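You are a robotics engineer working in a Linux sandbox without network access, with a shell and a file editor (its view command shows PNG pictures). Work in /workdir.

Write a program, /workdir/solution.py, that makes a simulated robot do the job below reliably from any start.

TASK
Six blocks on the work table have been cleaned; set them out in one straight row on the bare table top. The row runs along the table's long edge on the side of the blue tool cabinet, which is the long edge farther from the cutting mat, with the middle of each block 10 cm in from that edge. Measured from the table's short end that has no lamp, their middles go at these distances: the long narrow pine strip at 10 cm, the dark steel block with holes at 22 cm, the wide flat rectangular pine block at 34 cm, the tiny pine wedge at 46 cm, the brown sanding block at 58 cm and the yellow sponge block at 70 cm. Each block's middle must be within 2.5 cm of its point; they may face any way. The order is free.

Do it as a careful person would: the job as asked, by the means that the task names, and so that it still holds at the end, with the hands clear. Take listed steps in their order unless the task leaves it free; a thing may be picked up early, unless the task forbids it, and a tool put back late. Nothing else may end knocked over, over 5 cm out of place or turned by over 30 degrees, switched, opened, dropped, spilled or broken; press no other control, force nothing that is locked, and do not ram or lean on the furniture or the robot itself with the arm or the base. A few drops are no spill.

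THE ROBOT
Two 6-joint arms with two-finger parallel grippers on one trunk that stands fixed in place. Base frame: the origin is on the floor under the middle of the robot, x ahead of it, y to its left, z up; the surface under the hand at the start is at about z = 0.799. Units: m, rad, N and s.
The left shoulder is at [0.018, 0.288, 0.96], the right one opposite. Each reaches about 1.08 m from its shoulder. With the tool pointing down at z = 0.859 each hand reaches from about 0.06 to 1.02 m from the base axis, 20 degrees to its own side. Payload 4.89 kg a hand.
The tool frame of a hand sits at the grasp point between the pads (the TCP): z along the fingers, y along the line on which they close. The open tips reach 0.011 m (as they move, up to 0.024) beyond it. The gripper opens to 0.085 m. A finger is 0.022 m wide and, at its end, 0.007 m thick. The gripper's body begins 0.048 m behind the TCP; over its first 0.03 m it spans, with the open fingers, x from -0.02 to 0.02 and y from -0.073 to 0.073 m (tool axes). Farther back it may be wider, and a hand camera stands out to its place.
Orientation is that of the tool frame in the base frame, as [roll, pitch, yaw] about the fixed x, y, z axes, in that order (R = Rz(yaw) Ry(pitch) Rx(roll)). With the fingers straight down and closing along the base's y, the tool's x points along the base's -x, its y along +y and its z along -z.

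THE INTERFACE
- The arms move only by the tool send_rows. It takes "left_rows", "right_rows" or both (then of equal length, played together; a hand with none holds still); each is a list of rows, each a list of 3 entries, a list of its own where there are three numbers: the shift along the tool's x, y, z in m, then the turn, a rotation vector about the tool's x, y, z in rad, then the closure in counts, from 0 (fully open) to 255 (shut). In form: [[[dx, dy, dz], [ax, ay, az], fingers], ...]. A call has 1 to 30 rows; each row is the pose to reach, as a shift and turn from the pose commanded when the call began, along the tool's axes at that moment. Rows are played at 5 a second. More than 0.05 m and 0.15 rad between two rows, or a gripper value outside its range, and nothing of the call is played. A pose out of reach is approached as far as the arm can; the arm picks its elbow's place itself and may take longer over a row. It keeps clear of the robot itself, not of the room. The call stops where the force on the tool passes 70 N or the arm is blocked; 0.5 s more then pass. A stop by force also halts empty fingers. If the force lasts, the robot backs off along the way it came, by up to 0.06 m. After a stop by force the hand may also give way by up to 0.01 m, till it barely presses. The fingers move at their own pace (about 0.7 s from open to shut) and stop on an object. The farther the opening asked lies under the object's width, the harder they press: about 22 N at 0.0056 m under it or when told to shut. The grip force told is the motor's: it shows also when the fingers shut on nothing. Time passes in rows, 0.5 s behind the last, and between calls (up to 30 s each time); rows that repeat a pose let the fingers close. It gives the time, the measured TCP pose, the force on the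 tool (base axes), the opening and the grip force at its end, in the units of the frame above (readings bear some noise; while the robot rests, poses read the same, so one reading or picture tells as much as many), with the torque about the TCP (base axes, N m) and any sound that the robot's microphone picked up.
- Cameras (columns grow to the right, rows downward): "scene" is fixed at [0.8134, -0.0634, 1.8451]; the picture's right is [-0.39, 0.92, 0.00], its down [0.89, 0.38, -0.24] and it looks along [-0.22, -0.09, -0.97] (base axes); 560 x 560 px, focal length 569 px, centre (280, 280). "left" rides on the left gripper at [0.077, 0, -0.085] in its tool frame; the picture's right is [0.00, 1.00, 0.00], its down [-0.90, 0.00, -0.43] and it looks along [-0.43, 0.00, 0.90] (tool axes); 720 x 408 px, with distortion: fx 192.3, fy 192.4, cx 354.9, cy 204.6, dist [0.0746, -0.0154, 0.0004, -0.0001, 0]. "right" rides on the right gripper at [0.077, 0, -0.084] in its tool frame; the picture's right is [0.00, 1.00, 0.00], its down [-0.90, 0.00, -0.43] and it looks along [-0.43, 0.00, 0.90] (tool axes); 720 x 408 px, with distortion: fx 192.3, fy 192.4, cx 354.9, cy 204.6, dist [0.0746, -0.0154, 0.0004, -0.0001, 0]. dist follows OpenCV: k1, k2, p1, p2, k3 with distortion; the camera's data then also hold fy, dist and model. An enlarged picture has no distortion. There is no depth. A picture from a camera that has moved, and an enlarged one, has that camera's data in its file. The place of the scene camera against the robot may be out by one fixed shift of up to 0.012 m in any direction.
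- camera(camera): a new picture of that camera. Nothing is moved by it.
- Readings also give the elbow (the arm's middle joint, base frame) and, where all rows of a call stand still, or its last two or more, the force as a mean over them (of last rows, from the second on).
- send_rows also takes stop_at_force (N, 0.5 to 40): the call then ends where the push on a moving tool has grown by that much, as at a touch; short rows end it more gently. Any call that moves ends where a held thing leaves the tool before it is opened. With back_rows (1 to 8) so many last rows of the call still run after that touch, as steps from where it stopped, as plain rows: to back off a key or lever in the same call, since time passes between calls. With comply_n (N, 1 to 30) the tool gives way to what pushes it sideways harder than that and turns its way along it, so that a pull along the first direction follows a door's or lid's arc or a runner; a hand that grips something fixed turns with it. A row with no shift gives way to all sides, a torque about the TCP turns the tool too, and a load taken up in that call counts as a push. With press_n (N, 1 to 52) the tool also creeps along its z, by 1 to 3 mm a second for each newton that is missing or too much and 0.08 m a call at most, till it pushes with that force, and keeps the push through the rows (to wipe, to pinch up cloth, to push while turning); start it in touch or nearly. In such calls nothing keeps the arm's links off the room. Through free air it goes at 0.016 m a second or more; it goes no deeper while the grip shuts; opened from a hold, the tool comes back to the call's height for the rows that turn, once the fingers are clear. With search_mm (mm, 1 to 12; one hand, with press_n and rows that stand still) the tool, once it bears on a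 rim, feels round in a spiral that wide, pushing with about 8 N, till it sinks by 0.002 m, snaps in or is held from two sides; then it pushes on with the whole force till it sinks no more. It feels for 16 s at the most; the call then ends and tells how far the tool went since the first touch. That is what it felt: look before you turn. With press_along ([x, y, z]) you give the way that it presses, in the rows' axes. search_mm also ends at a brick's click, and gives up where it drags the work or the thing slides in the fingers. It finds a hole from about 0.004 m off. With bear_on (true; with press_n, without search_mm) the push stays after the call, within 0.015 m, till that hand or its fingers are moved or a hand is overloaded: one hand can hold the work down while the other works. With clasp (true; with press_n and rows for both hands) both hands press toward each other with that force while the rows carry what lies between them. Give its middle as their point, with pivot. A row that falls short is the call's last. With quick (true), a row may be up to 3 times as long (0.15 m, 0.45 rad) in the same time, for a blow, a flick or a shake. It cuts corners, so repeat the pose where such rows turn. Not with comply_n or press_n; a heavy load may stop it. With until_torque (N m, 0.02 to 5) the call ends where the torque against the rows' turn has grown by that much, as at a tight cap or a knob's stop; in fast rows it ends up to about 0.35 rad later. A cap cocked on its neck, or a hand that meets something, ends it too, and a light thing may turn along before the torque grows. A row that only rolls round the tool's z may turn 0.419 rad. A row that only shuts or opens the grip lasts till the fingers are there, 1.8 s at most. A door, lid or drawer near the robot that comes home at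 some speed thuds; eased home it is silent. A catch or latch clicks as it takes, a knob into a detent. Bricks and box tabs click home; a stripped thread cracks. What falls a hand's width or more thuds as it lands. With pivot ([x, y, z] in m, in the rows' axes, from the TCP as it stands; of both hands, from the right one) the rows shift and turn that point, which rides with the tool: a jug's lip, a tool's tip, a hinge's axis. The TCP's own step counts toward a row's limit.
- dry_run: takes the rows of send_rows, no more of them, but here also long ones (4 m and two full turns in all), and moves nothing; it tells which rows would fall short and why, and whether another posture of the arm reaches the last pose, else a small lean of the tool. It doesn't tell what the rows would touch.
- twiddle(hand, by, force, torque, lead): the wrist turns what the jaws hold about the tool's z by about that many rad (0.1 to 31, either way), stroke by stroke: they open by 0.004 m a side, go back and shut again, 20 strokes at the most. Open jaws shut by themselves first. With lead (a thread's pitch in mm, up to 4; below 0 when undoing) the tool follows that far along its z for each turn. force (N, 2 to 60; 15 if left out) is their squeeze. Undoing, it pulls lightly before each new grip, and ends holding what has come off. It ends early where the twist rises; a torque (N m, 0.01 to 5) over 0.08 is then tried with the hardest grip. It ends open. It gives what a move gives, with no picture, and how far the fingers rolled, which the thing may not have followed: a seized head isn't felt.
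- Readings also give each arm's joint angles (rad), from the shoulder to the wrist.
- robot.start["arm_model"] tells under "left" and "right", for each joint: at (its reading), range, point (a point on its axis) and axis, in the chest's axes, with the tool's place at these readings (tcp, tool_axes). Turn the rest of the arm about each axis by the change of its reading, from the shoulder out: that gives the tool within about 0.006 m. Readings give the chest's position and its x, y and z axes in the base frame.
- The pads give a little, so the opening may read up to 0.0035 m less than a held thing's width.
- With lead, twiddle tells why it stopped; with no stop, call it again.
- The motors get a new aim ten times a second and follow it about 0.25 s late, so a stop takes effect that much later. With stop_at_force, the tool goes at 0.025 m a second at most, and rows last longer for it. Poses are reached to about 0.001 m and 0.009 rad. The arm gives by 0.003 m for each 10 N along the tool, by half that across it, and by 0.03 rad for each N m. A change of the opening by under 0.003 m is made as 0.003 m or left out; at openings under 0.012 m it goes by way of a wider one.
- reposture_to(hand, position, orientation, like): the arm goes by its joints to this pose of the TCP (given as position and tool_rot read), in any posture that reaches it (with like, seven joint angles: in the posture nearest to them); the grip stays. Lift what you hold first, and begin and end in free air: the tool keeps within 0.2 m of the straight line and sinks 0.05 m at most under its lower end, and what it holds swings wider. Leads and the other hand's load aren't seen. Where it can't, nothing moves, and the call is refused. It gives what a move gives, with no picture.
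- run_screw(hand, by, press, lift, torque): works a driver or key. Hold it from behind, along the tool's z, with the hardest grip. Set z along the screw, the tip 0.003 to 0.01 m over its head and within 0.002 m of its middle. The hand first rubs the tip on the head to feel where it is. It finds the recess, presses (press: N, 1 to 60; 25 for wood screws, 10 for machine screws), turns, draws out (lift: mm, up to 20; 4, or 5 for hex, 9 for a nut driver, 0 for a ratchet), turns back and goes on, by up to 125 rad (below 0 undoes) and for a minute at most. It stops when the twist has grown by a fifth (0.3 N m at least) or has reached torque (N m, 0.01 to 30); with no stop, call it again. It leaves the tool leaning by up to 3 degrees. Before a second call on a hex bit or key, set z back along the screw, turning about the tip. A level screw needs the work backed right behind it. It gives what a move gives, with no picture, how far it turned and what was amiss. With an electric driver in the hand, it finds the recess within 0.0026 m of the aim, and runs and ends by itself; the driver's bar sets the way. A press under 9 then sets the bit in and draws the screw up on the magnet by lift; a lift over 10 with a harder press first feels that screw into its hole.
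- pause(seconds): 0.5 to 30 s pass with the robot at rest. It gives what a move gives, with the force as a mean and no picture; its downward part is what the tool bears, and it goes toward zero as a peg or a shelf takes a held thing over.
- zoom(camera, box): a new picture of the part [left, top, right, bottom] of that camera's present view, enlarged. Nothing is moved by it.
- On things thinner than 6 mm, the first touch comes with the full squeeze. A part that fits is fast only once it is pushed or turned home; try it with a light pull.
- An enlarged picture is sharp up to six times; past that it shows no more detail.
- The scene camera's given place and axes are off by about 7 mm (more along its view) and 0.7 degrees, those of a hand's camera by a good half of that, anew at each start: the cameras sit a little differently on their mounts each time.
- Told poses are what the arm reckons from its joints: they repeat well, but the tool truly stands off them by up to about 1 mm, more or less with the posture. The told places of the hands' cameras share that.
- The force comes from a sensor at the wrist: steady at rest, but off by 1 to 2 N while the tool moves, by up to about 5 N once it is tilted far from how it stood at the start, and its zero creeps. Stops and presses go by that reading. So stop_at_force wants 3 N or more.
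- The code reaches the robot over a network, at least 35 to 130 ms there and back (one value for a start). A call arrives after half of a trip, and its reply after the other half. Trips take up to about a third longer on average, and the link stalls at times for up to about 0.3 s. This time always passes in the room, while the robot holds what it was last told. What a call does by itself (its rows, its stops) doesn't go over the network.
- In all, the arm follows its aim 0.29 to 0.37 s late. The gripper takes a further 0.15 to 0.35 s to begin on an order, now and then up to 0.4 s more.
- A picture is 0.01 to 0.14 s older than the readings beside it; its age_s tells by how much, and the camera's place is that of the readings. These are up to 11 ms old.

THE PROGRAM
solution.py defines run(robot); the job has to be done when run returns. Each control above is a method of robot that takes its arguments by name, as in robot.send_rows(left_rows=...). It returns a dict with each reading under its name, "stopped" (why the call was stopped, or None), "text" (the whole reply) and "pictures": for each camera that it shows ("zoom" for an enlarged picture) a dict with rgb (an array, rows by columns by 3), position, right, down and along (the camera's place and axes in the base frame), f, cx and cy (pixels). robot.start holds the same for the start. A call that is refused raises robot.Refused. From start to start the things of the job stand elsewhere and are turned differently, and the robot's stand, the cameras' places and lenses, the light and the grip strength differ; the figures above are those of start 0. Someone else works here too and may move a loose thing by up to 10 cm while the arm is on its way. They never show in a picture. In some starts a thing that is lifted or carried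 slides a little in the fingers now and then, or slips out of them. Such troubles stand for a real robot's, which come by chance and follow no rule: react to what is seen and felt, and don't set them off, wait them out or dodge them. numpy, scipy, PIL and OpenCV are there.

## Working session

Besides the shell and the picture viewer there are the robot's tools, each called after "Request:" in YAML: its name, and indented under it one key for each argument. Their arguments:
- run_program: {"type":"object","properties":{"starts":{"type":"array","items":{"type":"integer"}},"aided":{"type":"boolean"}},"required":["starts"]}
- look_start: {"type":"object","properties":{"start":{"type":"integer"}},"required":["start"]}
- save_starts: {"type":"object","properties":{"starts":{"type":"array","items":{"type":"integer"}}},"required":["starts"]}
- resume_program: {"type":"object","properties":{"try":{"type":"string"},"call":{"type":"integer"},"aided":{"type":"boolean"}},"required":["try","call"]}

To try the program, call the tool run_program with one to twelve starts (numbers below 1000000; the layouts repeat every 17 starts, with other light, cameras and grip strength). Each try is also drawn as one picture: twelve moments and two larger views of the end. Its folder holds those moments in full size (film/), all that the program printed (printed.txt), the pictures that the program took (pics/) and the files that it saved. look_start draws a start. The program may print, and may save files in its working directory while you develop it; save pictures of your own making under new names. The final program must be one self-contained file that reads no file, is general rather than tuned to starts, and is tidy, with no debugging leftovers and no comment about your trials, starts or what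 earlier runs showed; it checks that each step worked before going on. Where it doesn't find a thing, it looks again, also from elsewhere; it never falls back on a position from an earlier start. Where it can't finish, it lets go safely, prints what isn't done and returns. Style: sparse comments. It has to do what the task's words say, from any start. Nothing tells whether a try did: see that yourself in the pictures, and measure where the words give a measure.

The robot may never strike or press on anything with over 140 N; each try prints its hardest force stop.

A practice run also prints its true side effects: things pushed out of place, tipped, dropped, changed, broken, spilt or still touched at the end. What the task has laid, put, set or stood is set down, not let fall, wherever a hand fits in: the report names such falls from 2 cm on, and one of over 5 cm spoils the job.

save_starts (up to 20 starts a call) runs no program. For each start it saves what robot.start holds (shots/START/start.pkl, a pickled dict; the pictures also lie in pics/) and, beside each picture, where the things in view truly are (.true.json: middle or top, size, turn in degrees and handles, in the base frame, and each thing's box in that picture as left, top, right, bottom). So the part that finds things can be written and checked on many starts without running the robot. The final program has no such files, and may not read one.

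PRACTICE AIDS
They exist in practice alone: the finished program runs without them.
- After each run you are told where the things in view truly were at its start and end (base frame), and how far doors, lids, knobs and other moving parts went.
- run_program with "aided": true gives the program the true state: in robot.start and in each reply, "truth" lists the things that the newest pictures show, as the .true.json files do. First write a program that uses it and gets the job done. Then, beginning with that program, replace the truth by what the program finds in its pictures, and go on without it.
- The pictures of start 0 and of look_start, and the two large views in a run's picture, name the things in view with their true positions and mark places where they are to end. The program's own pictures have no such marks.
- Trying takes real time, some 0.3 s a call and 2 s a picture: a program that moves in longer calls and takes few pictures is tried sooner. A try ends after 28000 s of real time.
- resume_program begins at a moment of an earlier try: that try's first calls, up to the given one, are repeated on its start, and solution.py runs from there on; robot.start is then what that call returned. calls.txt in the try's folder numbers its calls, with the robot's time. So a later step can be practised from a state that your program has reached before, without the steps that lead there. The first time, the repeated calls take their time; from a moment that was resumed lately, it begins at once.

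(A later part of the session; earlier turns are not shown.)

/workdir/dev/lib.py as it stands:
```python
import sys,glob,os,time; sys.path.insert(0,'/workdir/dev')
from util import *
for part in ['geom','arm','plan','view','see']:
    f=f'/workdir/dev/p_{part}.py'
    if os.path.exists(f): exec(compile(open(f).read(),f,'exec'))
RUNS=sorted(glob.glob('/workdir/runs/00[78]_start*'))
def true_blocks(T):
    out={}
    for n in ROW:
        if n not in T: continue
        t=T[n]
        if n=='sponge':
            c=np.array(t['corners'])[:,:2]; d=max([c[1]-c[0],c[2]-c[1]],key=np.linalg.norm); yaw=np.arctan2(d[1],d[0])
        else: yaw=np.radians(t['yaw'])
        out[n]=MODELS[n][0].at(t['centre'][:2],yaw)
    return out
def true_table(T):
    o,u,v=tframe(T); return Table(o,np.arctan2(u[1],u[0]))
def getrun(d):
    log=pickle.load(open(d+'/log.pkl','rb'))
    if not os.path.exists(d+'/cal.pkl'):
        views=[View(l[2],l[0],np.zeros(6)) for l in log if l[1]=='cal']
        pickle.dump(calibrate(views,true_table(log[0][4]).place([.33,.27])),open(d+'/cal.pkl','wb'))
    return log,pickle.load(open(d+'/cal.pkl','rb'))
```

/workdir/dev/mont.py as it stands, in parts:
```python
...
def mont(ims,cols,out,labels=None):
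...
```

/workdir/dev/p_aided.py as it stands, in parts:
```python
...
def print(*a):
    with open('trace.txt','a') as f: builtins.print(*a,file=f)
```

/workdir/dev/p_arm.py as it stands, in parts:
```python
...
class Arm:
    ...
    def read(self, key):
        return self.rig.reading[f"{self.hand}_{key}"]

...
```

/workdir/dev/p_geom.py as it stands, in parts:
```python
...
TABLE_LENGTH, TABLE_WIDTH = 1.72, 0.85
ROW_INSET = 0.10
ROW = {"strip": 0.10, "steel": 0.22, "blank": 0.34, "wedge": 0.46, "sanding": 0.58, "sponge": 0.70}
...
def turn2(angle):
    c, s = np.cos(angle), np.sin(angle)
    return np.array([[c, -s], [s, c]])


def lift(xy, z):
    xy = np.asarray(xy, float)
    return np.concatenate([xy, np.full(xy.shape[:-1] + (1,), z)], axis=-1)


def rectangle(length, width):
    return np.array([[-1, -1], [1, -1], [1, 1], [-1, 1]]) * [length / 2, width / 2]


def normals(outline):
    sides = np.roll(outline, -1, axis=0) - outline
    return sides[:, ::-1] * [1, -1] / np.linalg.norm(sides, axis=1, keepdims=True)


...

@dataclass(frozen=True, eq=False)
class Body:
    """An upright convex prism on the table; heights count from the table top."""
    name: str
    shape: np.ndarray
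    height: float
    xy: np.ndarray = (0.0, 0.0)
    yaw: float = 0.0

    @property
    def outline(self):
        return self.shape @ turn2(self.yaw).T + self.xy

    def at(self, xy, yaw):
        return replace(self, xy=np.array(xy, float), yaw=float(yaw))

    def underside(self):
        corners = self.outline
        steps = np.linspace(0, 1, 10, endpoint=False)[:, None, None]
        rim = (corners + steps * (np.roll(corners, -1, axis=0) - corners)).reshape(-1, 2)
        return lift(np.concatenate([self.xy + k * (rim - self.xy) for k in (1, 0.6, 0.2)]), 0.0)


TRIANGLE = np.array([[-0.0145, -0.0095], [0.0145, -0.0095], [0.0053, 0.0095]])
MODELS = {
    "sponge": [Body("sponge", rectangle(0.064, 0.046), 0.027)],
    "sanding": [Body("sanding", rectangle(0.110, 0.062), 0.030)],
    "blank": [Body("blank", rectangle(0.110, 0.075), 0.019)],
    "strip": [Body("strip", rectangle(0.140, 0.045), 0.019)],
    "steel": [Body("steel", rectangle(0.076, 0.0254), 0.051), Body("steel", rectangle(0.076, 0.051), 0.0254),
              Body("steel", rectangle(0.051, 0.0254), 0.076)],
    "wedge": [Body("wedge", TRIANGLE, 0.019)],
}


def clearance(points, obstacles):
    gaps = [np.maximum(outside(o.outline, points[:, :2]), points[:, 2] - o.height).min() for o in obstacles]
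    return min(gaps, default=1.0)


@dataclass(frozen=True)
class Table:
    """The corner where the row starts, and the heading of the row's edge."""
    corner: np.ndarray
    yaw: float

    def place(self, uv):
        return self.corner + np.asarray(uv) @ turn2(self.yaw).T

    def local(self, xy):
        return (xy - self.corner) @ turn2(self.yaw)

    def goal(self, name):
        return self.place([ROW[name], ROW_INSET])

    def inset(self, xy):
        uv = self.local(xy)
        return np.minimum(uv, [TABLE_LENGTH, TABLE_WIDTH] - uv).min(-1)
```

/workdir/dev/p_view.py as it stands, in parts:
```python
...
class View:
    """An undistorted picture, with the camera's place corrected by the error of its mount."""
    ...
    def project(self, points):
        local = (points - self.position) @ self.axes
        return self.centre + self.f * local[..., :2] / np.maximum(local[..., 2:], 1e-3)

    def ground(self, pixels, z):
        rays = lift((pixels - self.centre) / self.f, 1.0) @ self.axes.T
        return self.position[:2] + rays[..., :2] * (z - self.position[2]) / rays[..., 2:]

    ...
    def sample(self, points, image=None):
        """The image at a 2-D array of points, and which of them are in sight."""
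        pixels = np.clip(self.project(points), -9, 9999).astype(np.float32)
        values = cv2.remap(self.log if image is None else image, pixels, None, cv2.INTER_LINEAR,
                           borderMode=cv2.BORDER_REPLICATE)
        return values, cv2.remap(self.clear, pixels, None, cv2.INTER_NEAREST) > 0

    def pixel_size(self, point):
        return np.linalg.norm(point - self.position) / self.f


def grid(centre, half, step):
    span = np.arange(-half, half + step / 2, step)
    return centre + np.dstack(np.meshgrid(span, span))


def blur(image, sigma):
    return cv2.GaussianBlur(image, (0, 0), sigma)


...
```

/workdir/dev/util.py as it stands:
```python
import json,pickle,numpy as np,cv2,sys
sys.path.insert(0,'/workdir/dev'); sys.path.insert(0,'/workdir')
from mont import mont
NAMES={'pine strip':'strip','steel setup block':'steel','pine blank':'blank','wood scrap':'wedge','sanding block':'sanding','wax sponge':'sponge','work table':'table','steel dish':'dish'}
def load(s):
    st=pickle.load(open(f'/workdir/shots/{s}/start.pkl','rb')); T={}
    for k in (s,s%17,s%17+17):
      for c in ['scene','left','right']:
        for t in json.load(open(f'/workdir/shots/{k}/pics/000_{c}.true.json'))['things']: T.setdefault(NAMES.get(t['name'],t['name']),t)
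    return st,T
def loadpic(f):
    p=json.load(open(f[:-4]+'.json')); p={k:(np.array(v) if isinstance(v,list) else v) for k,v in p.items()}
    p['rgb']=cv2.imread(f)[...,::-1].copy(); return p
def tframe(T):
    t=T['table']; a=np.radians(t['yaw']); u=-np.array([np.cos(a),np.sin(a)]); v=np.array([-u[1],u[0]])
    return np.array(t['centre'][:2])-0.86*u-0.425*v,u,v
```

View /workdir/dev/a.png

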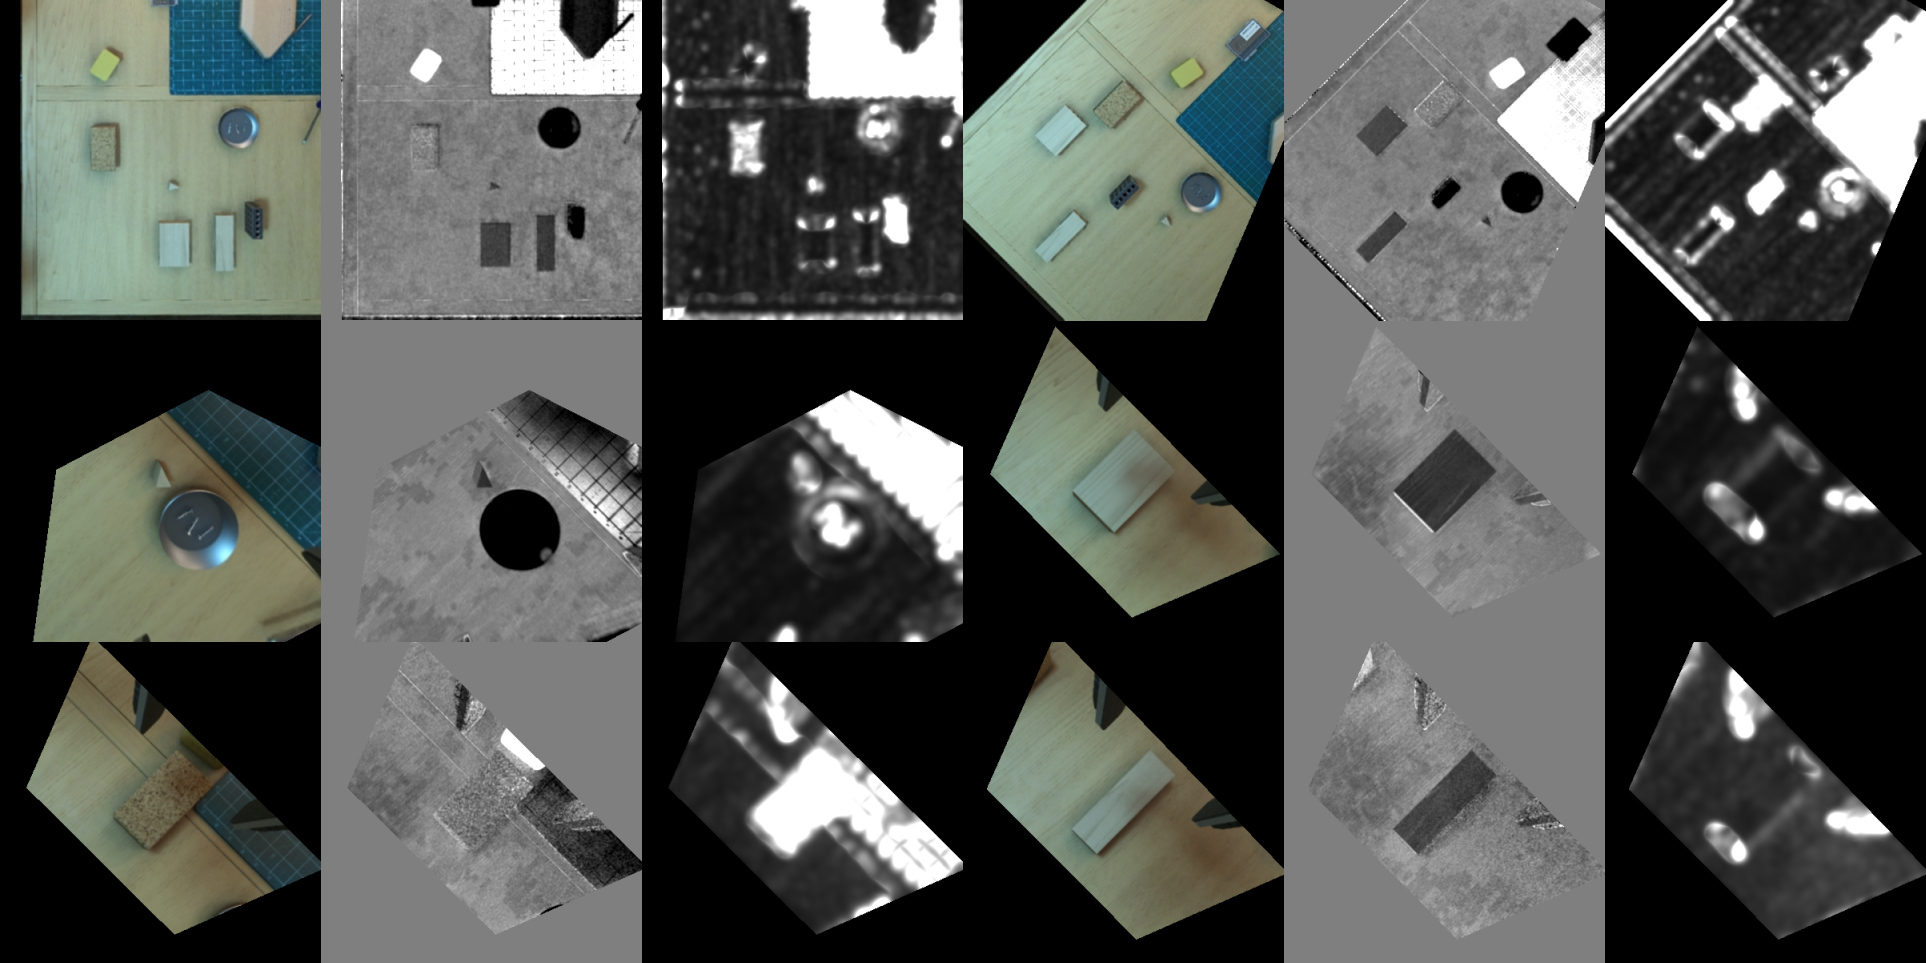

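```bash
cd /workdir; python3 - <<'E'
s=open('dev/p_geom.py').read()
a=s.index('@dataclass(frozen=True, eq=False)\nclass Body'); b=s.index('def clearance')
s=s[:a]+'''@dataclass(frozen=True, eq=False)
class Body:
    """A convex solid on the table: its foot, and its crest at some height if that is smaller."""
    name: str
    foot: np.ndarray
    height: float
    crest: np.ndarray = None
    xy: np.ndarray = (0.0, 0.0)
    yaw: float = 0.0

    @property
    def outline(self):
        return self.foot @ turn2(self.yaw).T + self.xy

    @property
    def top_outline(self):
        return self.outline if self.crest is None else self.crest @ turn2(self.yaw).T + self.xy

    def at(self, xy, yaw):
        return replace(self, xy=np.array(xy, float), yaw=float(yaw))

    def underside(self):
        corners = self.outline
        steps = np.linspace(0, 1, 10, endpoint=False)[:, None, None]
        rim = (corners + steps * (np.roll(corners, -1, axis=0) - corners)).reshape(-1, 2)
        return lift(np.concatenate([self.xy + k * (rim - self.xy) for k in (1, 0.6, 0.2)]), 0.0)


def toppled_wedge(side, height, ridge):
    return Body("wedge", rectangle(side, 0.019), height, rectangle(0.0002, 0.019) + [ridge, 0])


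# Each block as it normally stands, then as it may lie after a fall; in the order of search.
MODELS = {
    "sponge": [Body("sponge", rectangle(0.064, 0.046), 0.027), Body("sponge", rectangle(0.064, 0.027), 0.046)],
    "steel": [Body("steel", rectangle(0.076, 0.0254), 0.051), Body("steel", rectangle(0.076, 0.051), 0.0254),
              Body("steel", rectangle(0.051, 0.0254), 0.076)],
    "blank": [Body("blank", rectangle(0.110, 0.075), 0.019)],
    "strip": [Body("strip", rectangle(0.140, 0.045), 0.019), Body("strip", rectangle(0.140, 0.019), 0.045)],
    "sanding": [Body("sanding", rectangle(0.110, 0.062), 0.030), Body("sanding", rectangle(0.110, 0.030), 0.062)],
    "wedge": [Body("wedge", np.array([[-0.0145, -0.0095], [0.0145, -0.0095], [0.0053, 0.0095]]), 0.019),
              toppled_wedge(0.029, 0.019, 0.0053), toppled_wedge(0.0275, 0.020, 0.0076),
              toppled_wedge(0.021, 0.0262, 0.002)],
}


'''+s[b:]
a=s.index('@dataclass(frozen=True)\nclass Table')
s=s[:a]+'''@dataclass(frozen=True)
class Table:
    """The corner where the row starts; the axes run along the row's edge and in from it."""
    corner: np.ndarray
    axes: np.ndarray

    @property
    def yaw(self):
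        return np.arctan2(self.axes[0, 1], self.axes[0, 0])

    def place(self, uv):
        return self.corner + np.asarray(uv) @ self.axes

    def goal(self, name):
        return self.place([ROW[name], ROW_INSET])

    def inset(self, xy):
        uv = (xy - self.corner) @ self.axes.T
        return np.minimum(uv, [TABLE_LENGTH, TABLE_WIDTH] - uv).min(-1)


'''
open('dev/p_geom.py','w').write(s)
s=open('dev/lib.py').read().replace("Table(o,np.arctan2(u[1],u[0]))","Table(o,np.array([u,v]))"); open('dev/lib.py','w').write(s)
E
cat > dev/p_see.py <<'E'
# ---------------------------------------------------------------- finding things

def ramp(values, zero, one):
    return np.clip((values - zero) / (one - zero), 0, 1)


def channels(colour):
    """Brightness, red against green and green against blue of log colours."""
    return colour.mean(-1), colour[..., 0] - colour[..., 1], colour[..., 1] - colour[..., 2]


def bare_wood(colour, seen):
    """How brightness, warmth and tint differ from the bare top. The tint stays the same in any light or shadow."""
    light, warm, yellow = channels(colour)
    rows, columns = np.indices(light.shape) / len(light)
    terms = np.dstack([np.ones_like(light), light, warm, rows, columns])
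    red = colour[..., 0]
    wood = seen & (red > np.percentile(red[seen], 85) - 0.45)
    tint = yellow - 0.6 * warm
    tint -= np.median(tint[wood])
    for tolerance in (0.035, 0.03, 0.025):
        fit = wood & (np.abs(tint) < tolerance)
        tint = yellow - terms @ np.linalg.lstsq(terms[fit][::3], yellow[fit][::3], rcond=None)[0]
    return light - np.median(light[fit]), warm - np.median(warm[fit]), tint.astype(np.float32)


def opened(mask, size):
    return cv2.morphologyEx(mask.astype(np.uint8), cv2.MORPH_OPEN, np.ones((size, size), np.uint8))


def largest_outline(mask):
    outlines = cv2.findContours(mask, cv2.RETR_EXTERNAL, cv2.CHAIN_APPROX_NONE)[0]
    return max(outlines, key=cv2.contourArea, default=np.zeros((0, 1, 2), int))[:, 0, ::-1].T


def find_table(view, top):
    """The table's corner on the robot's end and away from the cutting mat, or None."""
    xy = grid(np.array([0.75, 0.0]), 0.85, 0.004)
    colour, seen = view.sample(lift(xy, top), blur(view.log, 0.8))
    light, warm, tint = bare_wood(colour, seen)
    rim = tuple(largest_outline(opened(seen & (light > -0.75) & (warm > -0.25) & (np.abs(tint) < 0.1), 3)))
    mat = xy[tuple(largest_outline(opened(seen & (light > -1.1) & (warm < -0.3) & (tint > 0.12), 5)))]
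    real = cv2.erode(seen.astype(np.uint8), np.ones((7, 7)))[rim] > 0
    if real.sum() < 100 or len(mat) < 30:
        return None
    inward = np.array([turn2(angle)[:, 0] for angle in np.radians(np.arange(0, 360, 0.5))])
    depth = xy[rim] @ inward.T
    offsets = np.percentile(depth, 0.5, axis=0)
    lengths = (np.abs(depth[real] - offsets - 0.003) < 0.006).sum(0)
    corners = []
    for i, j in [(i, (i + k) % 720) for i in range(720) for k in (180, -180)]:
        axes = inward[[i, j]]
        along, across = (mat @ axes.T - offsets[[i, j]]).min(0)
        if min(lengths[[i, j]]) > 25 and along > across > TABLE_WIDTH / 4 and offsets[[i, j]] @ offsets[[i, j]] < 1:
            corners.append((lengths[i] + lengths[j], Table(offsets[[i, j]] @ axes, axes)))
    return sharpen_table(view, max(corners, key=lambda c: c[0])[1], top) if corners else None


def sharpen_table(view, table, top):
    """Move the two edges onto the steps in brightness."""
    along, across = np.arange(0.02, 0.8, 0.004), np.arange(-0.025, 0.04, 0.0005)
    terms, steps = [], []
    for axis in (0, 1):
        uv = np.dstack(np.meshgrid(across, along))[..., ::1 - 2 * axis]
        red, seen = view.sample(lift(table.place(uv), top), np.exp(view.log[..., 0]))
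        rise = np.gradient(blur(red, 2), axis=1)
        good = seen.all(1) & (red[:, -1] > 1.5 * red[:, 0])
        if good.sum() < 20:
            return None
        terms += [[axis == 0, axis == 1, (2 * axis - 1) * s] for s in along[good]]
        steps += across[rise[good].argmax(1)].tolist()
    fit = least_squares(lambda x: np.array(terms) @ x - steps, np.zeros(3), loss="cauchy", f_scale=0.001)
    if np.median(np.abs(fit.fun)) > 0.003:
        return None
    return Table(table.place(fit.x[:2]), turn2(fit.x[2]).T @ table.axes)


class Chart:
    """A view redrawn from above round a point, with a map of each block's material."""

    def __init__(self, view, table, top, centre, half, step):
        self.view, self.top, self.step = view, top, step
        self.level = top + 0.015
        self.xy = grid(centre, half, step)
        self.fine = view.pixel_size(lift(centre, top))
        colour, self.seen = view.sample(lift(self.xy, self.level), blur(view.log, max(0.5 * step / self.fine, 0.5)))
        self.seen &= table.inset(view.ground(view.project(lift(self.xy, self.level)), top)) > 0.002
        light, warm, tint = bare_wood(colour, self.seen)
        mat = ramp(self.smooth(warm, 0.002), -0.22, -0.32) * ramp(self.smooth(tint, 0.002), -0.2, -0.1)
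        detail = self.smooth(light, 0.001) - self.smooth(light, 0.004)
        dy, dx = np.gradient(detail, step / 0.002)
        xx, yy, xy = (self.smooth(m, 0.004) for m in (dx * dx, dy * dy, dx * dy))
        speckle = np.sqrt(np.maximum((xx + yy) / 2 - np.hypot((xx - yy) / 2, xy), 0))
        speckle /= np.median(speckle[self.seen & (np.abs(tint) < 0.03)])
        pine = ramp(tint, -0.02, -0.045) * ramp(tint, -0.17, -0.12) * ramp(light, -0.8, -0.55)
        materials = {
            "sponge": ramp(tint, 0.1, 0.18),
            "steel": np.maximum(ramp(tint, -0.09, -0.14), ramp(light, -0.7, -0.95)),
            "sanding": ramp(speckle, 1.8, 3.2) * ramp(np.abs(self.smooth(tint, 0.003)), 0.09, 0.055),
            "blank": pine, "strip": pine, "wedge": pine,
        }
        self.materials = {name: (image * (1 - mat)).astype(np.float32) for name, image in materials.items()}
        self.foreign = ((np.abs(tint) > 0.055) | (light < -1.0)) & (mat < 0.3)

    def smooth(self, image, metres):
        return blur(image.astype(np.float32), metres / self.step)

    def silhouette(self, body, origin, shape, grow=0.0):
        corners = np.vstack([lift(body.outline, self.top), lift(body.top_outline, self.top + body.height)])
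        cells = (self.view.ground(self.view.project(corners), self.level) - origin) / self.step
        mask = np.zeros(shape, np.uint8)
        cv2.fillConvexPoly(mask, cv2.convexHull(np.round(cells * 16).astype(np.int32)), 1, shift=4)
        size = 2 * round(grow / self.step) + 1
        return cv2.dilate(mask, cv2.getStructuringElement(cv2.MORPH_ELLIPSE, (size, size))) > 0

    def covered(self, body, grow=0.0):
        return self.silhouette(body, self.xy[0, 0], self.seen.shape, grow)

    def candidates(self, name, count=3):
        """Places where the block's silhouette fits its material, as (fit, body), best first."""
        material = self.materials[name] * self.seen
        size = np.sqrt(cv2.contourArea(np.float32(MODELS[name][0].foot)))
        blobs = self.smooth(material, 0.3 * size) - self.smooth(material, 0.8 * size)
        found = []
        for _ in range(count):
            _, strength, _, seed = cv2.minMaxLoc(blobs)
            if strength < 0.08:
                break
            cv2.circle(blobs, seed, int(size / self.step), 0, -1)
            for index, model in enumerate(MODELS[name]):
                fit, body = self.match(model, np.where(self.seen, material, np.float32(0.3)), seed)
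                if fit > 0.35:
                    body, edges = self.sharpen(body)
                    found.append((fit * edges - 0.06 * (index > 0), body))
        return sorted(found, key=lambda c: -c[0])

    def match(self, model, material, seed):
        radius = np.linalg.norm(model.foot, axis=1).max()
        reach, half = int(0.7 * radius / self.step) + 2, int((radius + 0.7 * model.height + 0.01) / self.step)
        patch = cv2.getRectSubPix(material, (2 * (reach + half) + 1,) * 2, seed)
        xy = self.xy[seed[::-1]]
        best = (0.0, None)
        for yaw in np.radians(np.arange(0, 360, 10) if model.name == "wedge" else np.arange(0, 180, 5)):
            inner, outer = (self.silhouette(model.at(xy, yaw), xy - half * self.step, (2 * half + 1,) * 2, grow)
                            for grow in (0.0, 0.008))
            ring = outer & ~inner
            kernel = np.float32(inner / inner.sum() - ring / ring.sum())
            _, fit, _, cell = cv2.minMaxLoc(cv2.matchTemplate(patch, kernel, cv2.TM_CCORR))
            if fit > best[0]:
                best = (fit, model.at(xy + (np.array(cell) - reach) * self.step, yaw))
        return best

    def sharpen(self, body):
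        """Fit the body's visible level edges to the picture; also gives how well they show, from 0 to 1."""
        for reach, turn in ((0.006, 0.0045), (0.002, 0.0015)):
            across = np.linspace(-2.5 * reach, 2.5 * reach, 101)
            turn /= np.linalg.norm(body.foot, axis=1).max()
            shifts = np.linspace(-1, 1, 25)
            moves = np.stack(np.meshgrid(shifts * reach, shifts * reach, shifts[::2] * turn), -1).reshape(-1, 3)
            total, most = np.zeros(len(moves)), 1e-9
            for a, b, n, z, weight in self.edges(body):
                points = np.linspace(a, b, 24)[:, None] + across[:, None] * n
                colour, seen = self.view.sample(lift(points, z))
                if seen[:, 30:70].mean() < 0.9:
                    continue
                light, warm, yellow = channels(colour.mean(0))
                profile = np.column_stack([light, 3 * (yellow - 0.6 * warm), warm]).astype(np.float32)
                spacing = across[1] - across[0]
                width = max(self.fine, reach / 8) / spacing
                profile = cv2.GaussianBlur(profile, (1, 0), 0, sigmaY=0.6 * width)
                step = np.linalg.norm(np.gradient(profile, axis=0), axis=1) * 3 * width
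                lever = (a + b) / 2 - body.xy
                offsets = moves @ [n[0], n[1], lever[0] * n[1] - lever[1] * n[0]]
                total += weight * np.interp(offsets, across, step / (step + 0.1))
                most += weight
            move = moves[total.argmax()]
            body = body.at(body.xy + move[:2], body.yaw + move[2])
        return body, min(1.0, total.max() / most / 0.6)

    def edges(self, body):
        """Pieces of the level edges that face the camera: ends, outward normal, height and weight."""
        camera = self.view.position
        foot, crest = body.outline, body.top_outline
        cuts = np.linspace(0.1, 0.9, 3 if body.name == "wedge" else 4)
        for i, n in enumerate(normals(foot)):
            facing = (camera[:2] - foot[i]) @ n * body.height + (camera[2] - self.top) * (foot[i] - crest[i]) @ n
            for corners, z, weight in ((crest, body.height, 1.0), (foot, 0.0, 0.6 * (facing > 0))):
                a, b = corners[i], corners[(i + 1) % len(foot)]
                if weight and np.linalg.norm(b - a) > 0.005:
                    for k0, k1 in zip(cuts, cuts[1:]):
                        yield a + k0 * (b - a), a + k1 * (b - a), n, self.top + z, weight

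    def take(self, body):
        self.seen &= ~self.covered(body, 0.002)
        self.foreign &= ~self.covered(body, 0.008)

    def clutter(self):
        """Whatever else stands on the table and has not been taken as a block."""
        mask = opened(self.foreign & self.seen, 3)
        hulls = [cv2.convexHull(c) for c in cv2.findContours(mask, cv2.RETR_EXTERNAL, cv2.CHAIN_APPROX_SIMPLE)[0]]
        return [Body("clutter", self.xy[0, 0] + self.step * hull[:, 0], 0.025) for hull in hulls
                if cv2.contourArea(hull) * self.step ** 2 > 1.5e-4]


E
cat > dev/t2.py <<'E'
import sys; sys.path.insert(0,'dev')
from lib import *
for d in RUNS:
    log,(M,top)=getrun(d); l=[l for l in log if l[1]=='survey'][0]; tt=true_table(l[4])
    t=find_table(View(l[2],'scene',M['scene']),top)
    print(d[-7:],None if t is None else [((t.goal(n)-tt.goal(n))@tt.axes.T*1000).round(1).tolist() for n in('strip','sponge')],end=' ')
print(); E=[]
for s in range(80):
    st,T=load(s); tt=true_table(T); t=find_table(View(st['pictures']['scene'],'scene',np.zeros(6)),.799)
    e=999 if t is None else round(1000*max(np.linalg.norm(t.goal(n)-tt.goal(n)) for n in ROW)); E.append(e)
print(E)
E
time python3 dev/t2.py
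```

```text
_start0 [[3.1, 2.8], [3.1, 3.7]] _start2 [[2.5, 1.0], [2.5, 0.2]] _start4 [[3.2, 0.4], [3.2, 1.0]] _start6 [[0.2, -1.9], [0.2, -0.8]] _start7 [[1.2, -1.1], [1.2, -0.6]] _start9 [[0.9, -0.8], [-598.6, 599.2]] _start1 [[1.2, 1.8], [1.2, 1.5]] start10 [[2.6, 0.5], [2.6, -0.6]] start11 None start12 [[1.3, 0.8], [1.3, 0.6]] start13 [[-0.1, 0.1], [-0.1, -0.8]] start14 [[-0.3, 0.0], [-0.3, 0.2]] start15 None start16 None start19 [[-0.6, -0.9], [-0.6, -0.4]] _start3 [[1.2, -5.5], [-600.0, 594.5]] _start5 [[2.8, 0.3], [2.8, 2.8]] _start8 None 
[23, 24, 8, 9, 20, 17, 3, 10, 999, 854, 23, 999, 999, 11, 999, 999, 999, 8, 857, 867, 836, 999, 999, 999, 21, 999, 12, 11, 9, 999, 999, 15, 13, 6, 10, 999, 18, 999, 6, 841, 841, 999, 999, 15, 999, 850, 10, 28, 5, 999, 26, 6, 999, 19, 7, 853, 999, 5, 17, 27, 999, 7, 999, 16, 999, 999, 999, 999, 32, 999, 19, 13, 999, 32, 999, 840, 999, 999, 23, 9]
real	0m7.262s
user	0m12.214s
sys	0m0.683s
```

```bash
cd /workdir; cat > dev/t3.py <<'E'
import sys; sys.path.insert(0,'dev')
from lib import *
ims=[];lab=[]
for s in [8,9,11,12,14,18,21,23,29,39]:
    st,T=load(s); tt=true_table(T); view=View(st['pictures']['scene'],'scene',np.zeros(6)); top=.799
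    xy = grid(np.array([0.75, 0.0]), 0.85, 0.004)
    colour, seen = view.sample(lift(xy, top), blur(view.log, 0.8))
    light, warm, tint = bare_wood(colour, seen)
    a=opened(seen & (light > -0.75) & (warm > -0.25) & (np.abs(tint) < 0.1), 3); b=opened(seen & (light > -1.1) & (warm < -0.3) & (tint > 0.12), 5)
    im=((np.exp(colour)-8)*seen[...,None]).clip(0,255).astype(np.uint8)[...,::-1].copy(); im[...,2]=a*255; im[...,0]=b*255; ims.append(im[::1,::1][30:-30,30:-30]); lab.append(s)
    uv=(xy-tt.corner)@tt.axes.T; m=(uv[...,0]>.65)&(uv[...,0]<.72)&(uv[...,1]>.42)&(uv[...,1]<.5)&seen
    print(s,[np.median(x[m]).round(2) for x in(light,warm,tint)],uv[b>0].min(0).round(2) if b.any() else None)
mont(ims,5,'dev/a.png',lab)
E
python3 dev/t3.py
```

```text
8 [np.float32(-0.73), np.float32(-0.83), np.float32(-0.04)] None
9 [np.float32(-0.79), np.float32(-1.03), np.float32(0.15)] [0.57 0.6 ]
11 [np.float32(-0.61), np.float32(-0.66), np.float32(-0.01)] None
12 [np.float32(-0.8), np.float32(-0.96), np.float32(0.17)] [0.56 0.53]
14 [np.float32(nan), np.float32(nan), np.float32(nan)] None
18 [np.float32(-0.77), np.float32(-0.91), np.float32(0.1)] [0.55 0.58]
21 [np.float32(-0.79), np.float32(-0.91), np.float32(0.03)] None
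23 [np.float32(-0.71), np.float32(-0.87), np.float32(0.08)] None
29 [np.float32(-0.76), np.float32(-0.87), np.float32(0.09)] None
39 [np.float32(-0.81), np.float32(-1.01), np.float32(0.1)] [0.58 0.59]
numpy/_core/fromnumeric.py:3860: RuntimeWarning: Mean of empty slice.
  return _methods._mean(a, axis=axis, dtype=dtype,
numpy/_core/_methods.py:144: RuntimeWarning: invalid value encountered in divide
  ret = ret.dtype.type(ret / rcount)
```

View /workdir/dev/a.png

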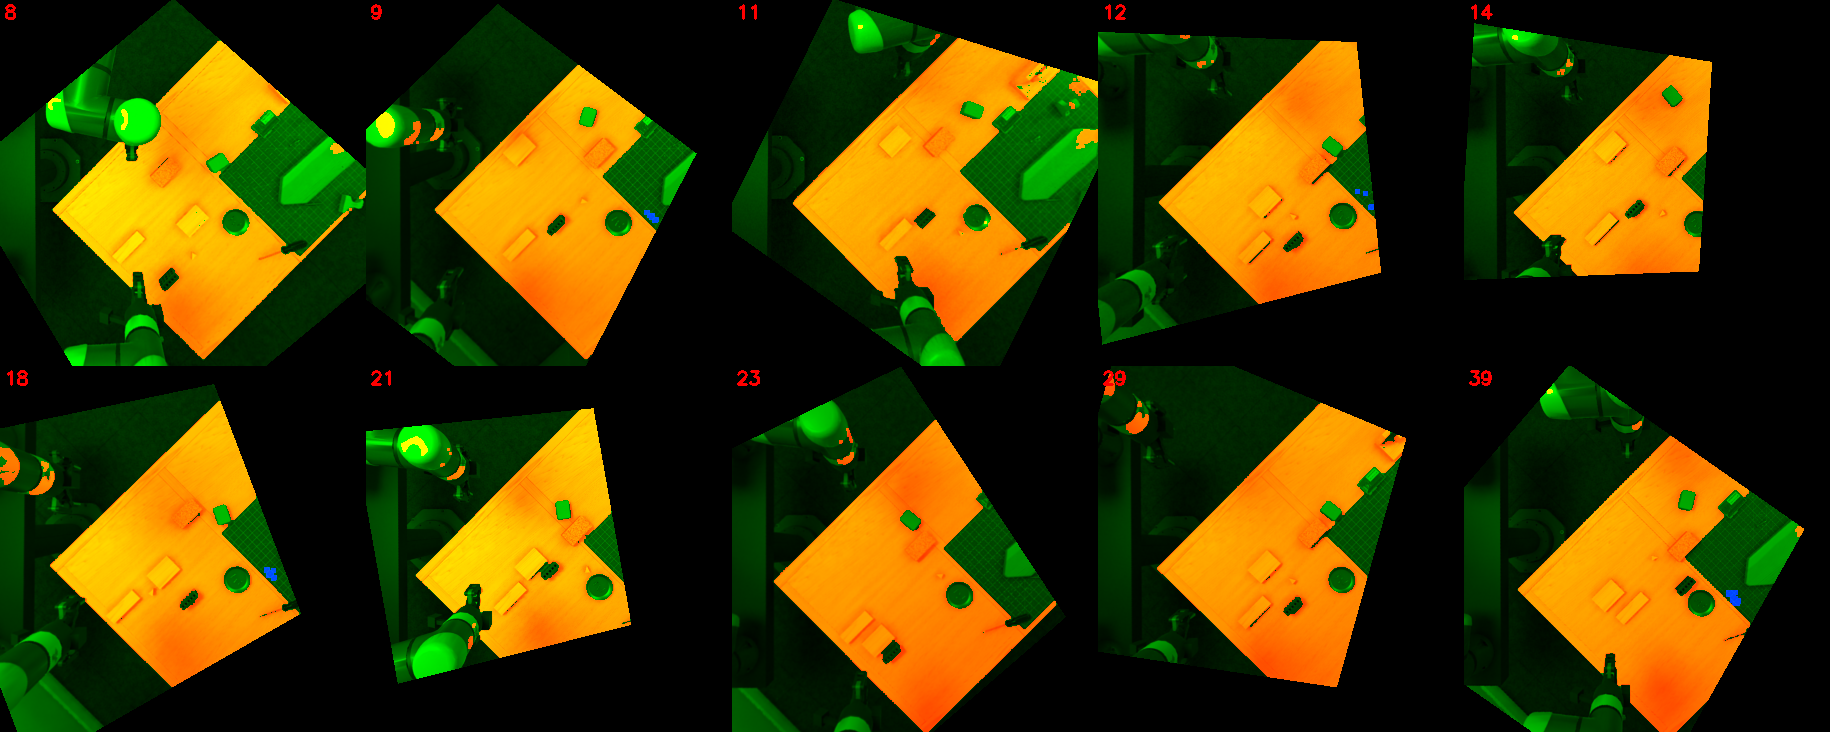

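```bash
cd /workdir; python3 - <<'E'
s=open('dev/p_see.py').read()
s=s.replace('''    rim = tuple(largest_outline(opened(seen & (light > -0.75) & (warm > -0.25) & (np.abs(tint) < 0.1), 3)))
    mat = xy[tuple(largest_outline(opened(seen & (light > -1.1) & (warm < -0.3) & (tint > 0.12), 5)))]
''','''    wood = largest_outline(opened(seen & (light > -0.75) & (warm > -0.25) & (np.abs(tint) < 0.1), 3))
    if len(wood) < 100:
        return None
    within = cv2.fillConvexPoly(np.zeros(seen.shape, np.uint8), cv2.convexHull(wood), 1) > 0
    mat = xy[tuple(largest_outline(opened(seen & within & (warm < -0.45) & (tint > -0.15), 5)).T[::-1])]
    rim = tuple(wood.T[::-1])
''').replace("[:, 0, ::-1].T\n","[:, 0]\n")
open('dev/p_see.py','w').write(s)
E
time python3 dev/t2.py
cat > dev/t4.py <<'E'
import sys; sys.path.insert(0,'dev')
from lib import *
from multiprocessing import Pool
cv2.setNumThreads(1)
def job(d):
    log,(M,top)=getrun(d); out=[]
    for k,(cam,tag,pic,rd,T) in enumerate(log):
        if not(tag=='survey' and k%18==9%18 or tag.startswith('hoverzoom')) : continue
        v=View(pic,cam,M[cam]); tb=true_table(T); B=true_blocks(T); t=time.time()
        if cam=='scene': ch=Chart(v,tb,top,tb.place([.43,.4]),.66,.002); names=list(MODELS)
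        else: n=tag.split()[1]; ch=Chart(v,tb,top,B[n].xy,.16,.001); names=[n]
        for n in names:
            c=ch.candidates(n); good=[x for x in c if np.linalg.norm(x[1].xy-B[n].xy)<.012 and x[1].height==B[n].height and x[1].crest is None]
            oth=[x for x in c if not any(x is g for g in good)]
            far=max([x[0] for x in oth if np.linalg.norm(x[1].xy-B[n].xy)>.03],default=0); alt=max([x[0] for x in oth if np.linalg.norm(x[1].xy-B[n].xy)<=.03],default=0)
            if good:
                q,b=good[0]; per=2*np.pi if n=='wedge' else np.pi; e=(b.xy-B[n].xy)@turn2(B[n].yaw)*1000
                out.append((n,cam=='scene',q,alt,far,abs(e[0]),abs(e[1]),abs(np.degrees((b.yaw-B[n].yaw+per/2)%per-per/2)),d[-7:],k)); ch.take(b)
            else: out.append((n,cam=='scene',0,alt,far,0,0,0,d[-7:],k))
    return out
if __name__=='__main__':
    R=sum(Pool(2).map(job,RUNS),[]); pickle.dump(R,open('dev/R.pkl','wb'))
    for sc in (True,False):
        for n in MODELS:
            r=[x for x in R if x[0]==n and x[1]==sc]; a=np.array([x[2:8] for x in r]); p=lambda x,q:np.percentile(x,q).round(2).tolist()
            print('scene' if sc else 'hand',n,len(r),'q',p(a[:,0],[0,10,50]),'q-alt',p(a[:,0]-a[:,1],[0,10,50]),'far',p(a[:,2],[90,100]),'ex',p(a[:,3],[50,100]),'ey',p(a[:,4],[50,100]),'yaw',p(a[:,5],[50,100]),min(r,key=lambda x:x[2]-max(x[3:5]))[-2:])
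E
time OMP_NUM_THREADS=1 python3 dev/t4.py
```

```text
_start0 [[3.1, 2.8], [3.1, 3.7]] _start2 [[2.5, 1.0], [2.5, 0.2]] _start4 [[3.2, 0.4], [3.2, 1.0]] _start6 [[0.2, -1.9], [0.2, -0.8]] _start7 [[1.2, -1.1], [1.2, -0.6]] _start9 [[0.9, -0.8], [0.9, -1.3]] _start1 [[1.2, 1.8], [1.2, 1.5]] start10 [[2.6, 0.5], [2.6, -0.6]] start11 [[0.2, -0.0], [0.2, 0.1]] start12 [[1.3, 0.8], [1.3, 0.6]] start13 [[-0.1, 0.1], [-0.1, -0.8]] start14 [[-0.3, 0.0], [-0.3, 0.2]] start15 [[0.0, -4.8], [0.0, -6.2]] start16 [[1.1, -1.0], [1.1, -0.9]] start19 [[-0.6, -0.9], [-0.6, -0.4]] _start3 [[1.2, -5.5], [1.2, -4.3]] _start5 [[2.8, 0.3], [2.8, 2.8]] _start8 [[4.1, 0.7], [4.1, 1.9]] 
[23, 24, 8, 9, 20, 17, 3, 10, 8, 10, 23, 21, 17, 11, 21, 18, 8, 8, 41, 867, 12, 13, 5, 10, 21, 4, 12, 11, 9, 15, 12, 15, 13, 6, 10, 26, 18, 18, 6, 8, 24, 11, 22, 15, 10, 7, 10, 28, 5, 999, 26, 6, 15, 19, 7, 21, 14, 5, 17, 27, 9, 7, 13, 16, 14, 20, 7, 25, 32, 31, 19, 13, 11, 32, 22, 11, 33, 19, 23, 9]
scene sponge 52 q [0.73, 0.75, 0.82] q-alt [0.21, 0.23, 0.26] far [0.0, 0.0] ex [1.87, 4.0] ey [1.46, 5.13] yaw [0.33, 1.61] ('start19', 27)
scene steel 52 q [0.0, 0.54, 0.77] q-alt [-0.1, 0.0, 0.21] far [0.6, 0.66] ex [0.69, 2.33] ey [0.81, 7.41] yaw [0.01, 38.58] ('_start0', 45)
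scene blank 52 q [0.0, 0.51, 0.75] q-alt [-0.3, 0.51, 0.75] far [0.56, 0.64] ex [0.69, 9.29] ey [0.51, 2.58] yaw [0.0, 0.65] ('start12', 45)
scene strip 52 q [0.0, 0.54, 0.79] q-alt [-0.39, -0.01, 0.32] far [0.5, 0.56] ex [0.88, 8.94] ey [0.84, 2.99] yaw [0.19, 0.58] ('_start0', 27)
scene sanding 52 q [0.0, 0.0, 0.0] q-alt [-0.57, -0.41, -0.27] far [0.5, 0.52] ex [0.0, 7.62] ey [0.0, 3.0] yaw [0.0, 3.63] ('_start0', 45)
scene wedge 52 q [0.0, 0.63, 0.73] q-alt [-0.06, -0.0, 0.06] far [0.57, 0.62] ex [0.88, 7.67] ey [0.79, 7.97] yaw [1.63, 137.04] ('_start6', 27)
hand sponge 18 q [0.72, 0.76, 0.8] q-alt [0.28, 0.3, 0.41] far [0.0, 0.0] ex [2.87, 4.46] ey [1.79, 3.31] yaw [0.44, 1.36] ('_start6', 17)
hand steel 18 q [0.61, 0.72, 0.76] q-alt [0.03, 0.06, 0.08] far [0.62, 0.67] ex [0.71, 2.12] ey [0.89, 1.65] yaw [0.0, 1.42] ('_start6', 35)
hand blank 18 q [0.69, 0.77, 0.88] q-alt [0.69, 0.77, 0.88] far [0.07, 0.33] ex [0.59, 1.89] ey [0.35, 1.18] yaw [0.0, 0.22] ('_start2', 29)
hand strip 18 q [0.67, 0.76, 0.82] q-alt [0.41, 0.45, 0.48] far [0.09, 0.43] ex [0.47, 2.59] ey [0.89, 1.77] yaw [0.0, 0.19] ('start11', 11)
hand sanding 21 q [0.0, 0.0, 0.45] q-alt [-0.4, -0.31, 0.2] far [0.31, 0.39] ex [2.12, 9.22] ey [1.48, 5.89] yaw [1.36, 16.36] ('start14', 29)
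hand wedge 18 q [0.64, 0.67, 0.77] q-alt [0.05, 0.08, 0.14] far [0.54, 0.6] ex [0.99, 2.12] ey [0.71, 2.27] yaw [0.52, 2.0] ('_start1', 17)
real	0m8.391s
user	0m15.781s
sys	0m0.434s

real	1m19.550s
user	2m33.057s
sys	0m1.145s
```

```bash
cd /workdir; cat > dev/t5.py <<'E'
import sys; sys.path.insert(0,'dev')
from lib import *
def show(ch,bodies=()):
    col,_=ch.view.sample(lift(ch.xy,ch.level)); im=((np.exp(col)-8)*(0.3+0.7*ch.seen[...,None])).clip(0,255).astype(np.uint8)[...,::-1].copy()
    m=ch.materials; ev=(np.dstack([np.maximum(m['steel'],0),np.maximum(m['blank'],m['sponge']),np.maximum(m['sanding'],m['sponge'])])*ch.seen[...,None]*255).astype(np.uint8)
    ys,xs=np.nonzero(ch.seen); sl=np.s_[ys.min():ys.max(),xs.min():xs.max()]
    f=lambda i: cv2.resize(i[sl],None,fx=380/max(np.ptp(xs),np.ptp(ys)),fy=380/max(np.ptp(xs),np.ptp(ys)),interpolation=cv2.INTER_AREA)
    return [f(im),f(ev)]
if __name__=='__main__':
    ims=[]
    for a in sys.argv[1:]:
        s,k=a.split(':'); d=[r for r in RUNS if r.endswith('start'+s)][0]; log,(M,top)=getrun(d); cam,tag,pic,rd,T=log[int(k)]
        v=View(pic,cam,M[cam]); tb=true_table(T); B=true_blocks(T)
        ch=Chart(v,tb,top,tb.place([.43,.4]),.66,.002) if cam=='scene' else Chart(v,tb,top,B[tag.split()[1]].xy,.16,.001)
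        ims+=show(ch)
    mont(ims,4,'dev/a.png')
E
python3 dev/t5.py 0:45 12:45 0:27 6:27 14:29 6:35
```

```text
(no output)
```

View /workdir/dev/a.png

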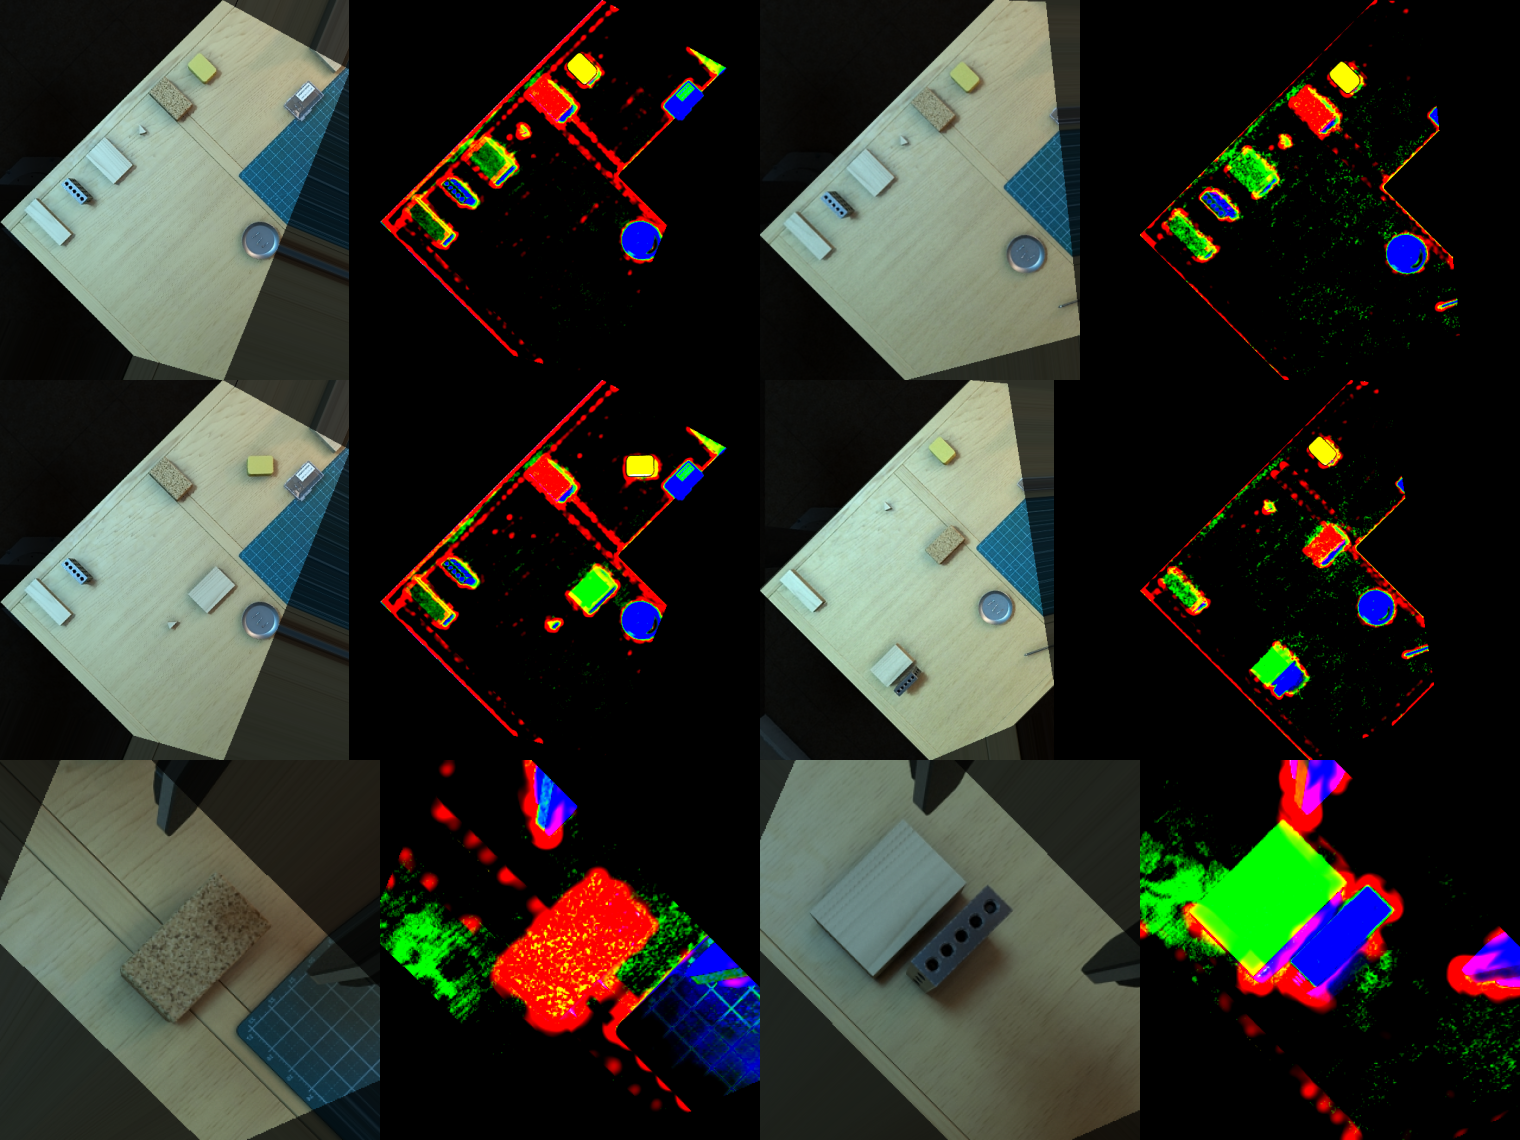

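```bash
cd /workdir; cat > dev/t6.py <<'E'
import sys; sys.path.insert(0,'dev')
from lib import *
from multiprocessing import Pool
cv2.setNumThreads(1)
def background(image, valid, cell):
    small=np.where(valid,image,np.nan)[::cell,::cell]
    win=np.lib.stride_tricks.sliding_window_view(np.pad(small,9,constant_values=np.nan),(19,19))
    med=np.nan_to_num(np.nanmedian(win.reshape(*small.shape,-1),axis=2))
    return blur(cv2.resize(np.float32(med),None,fx=cell,fy=cell)[:len(image),:len(image)],cell)
def job(d):
    import warnings; warnings.simplefilter('ignore')
    log,(M,top)=getrun(d); out=[]
    for k,(cam,tag,pic,rd,T) in enumerate(log):
        if not(tag=='survey' and k in(9,45) or tag.startswith('hoverzoom')) : continue
        v=View(pic,cam,M[cam]); tb=true_table(T); B=true_blocks(T)
        ch=Chart(v,tb,top,tb.place([.43,.4]),.66,.002) if cam=='scene' else Chart(v,tb,top,B[tag.split()[1]].xy,.16,.001)
        colour,_=v.sample(lift(ch.xy,ch.level),blur(v.log,max(.5*ch.step/ch.fine,.5))); F=bare_wood(colour,ch.seen)
        valid=ch.seen&(np.abs(F[2])<.04)&(F[1]>-.3)&(F[0]>-.7)
        F=[f-background(f,valid,round(.01/ch.step)) for f in F]
        F=np.dstack(F); free=valid.copy()
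        for n,b in B.items():
            m=cv2.erode(ch.covered(b).astype(np.uint8),np.ones((3,3)))>0; free&=~ch.covered(b,.006)
            if (m&ch.seen).sum()>20 and (cam=='scene' or n==tag.split()[1]): out.append((n,cam=='scene',np.median(F[m&ch.seen],0)))
        S=np.dstack([ch.smooth(F[...,i],.003) for i in range(3)])
        out+=[('table',cam=='scene',x) for x in S[free][::40]]
    return out
if __name__=='__main__':
    R=sum(Pool(2).map(job,RUNS),[])
    im=np.zeros((2,500,1000,3),np.uint8)
    for n,sc,x in sorted(R,key=lambda r:r[0]!='table'):
        c={'table':(120,120,120),'blank':(0,255,0),'strip':(0,255,0),'wedge':(255,255,0),'sanding':(0,0,255)}.get(n)
        if c:
            for j in (0,1): cv2.circle(im[int(sc)],(int(250+500*j+x[j]*(600,1200)[j]),int(250-x[2]*2000)),0 if n=='table' else 2,c,-1)
    im[:,250,::4]=255; im[:,350,::4]=255; im[:,::4,250]=255; im[:,::4,750]=255
    cv2.imwrite('dev/a.png',np.vstack([i[120:] for i in im]))
E
time OMP_NUM_THREADS=1 python3 dev/t6.py
```

```text
real	0m19.776s
user	0m34.468s
sys	0m2.219s
```

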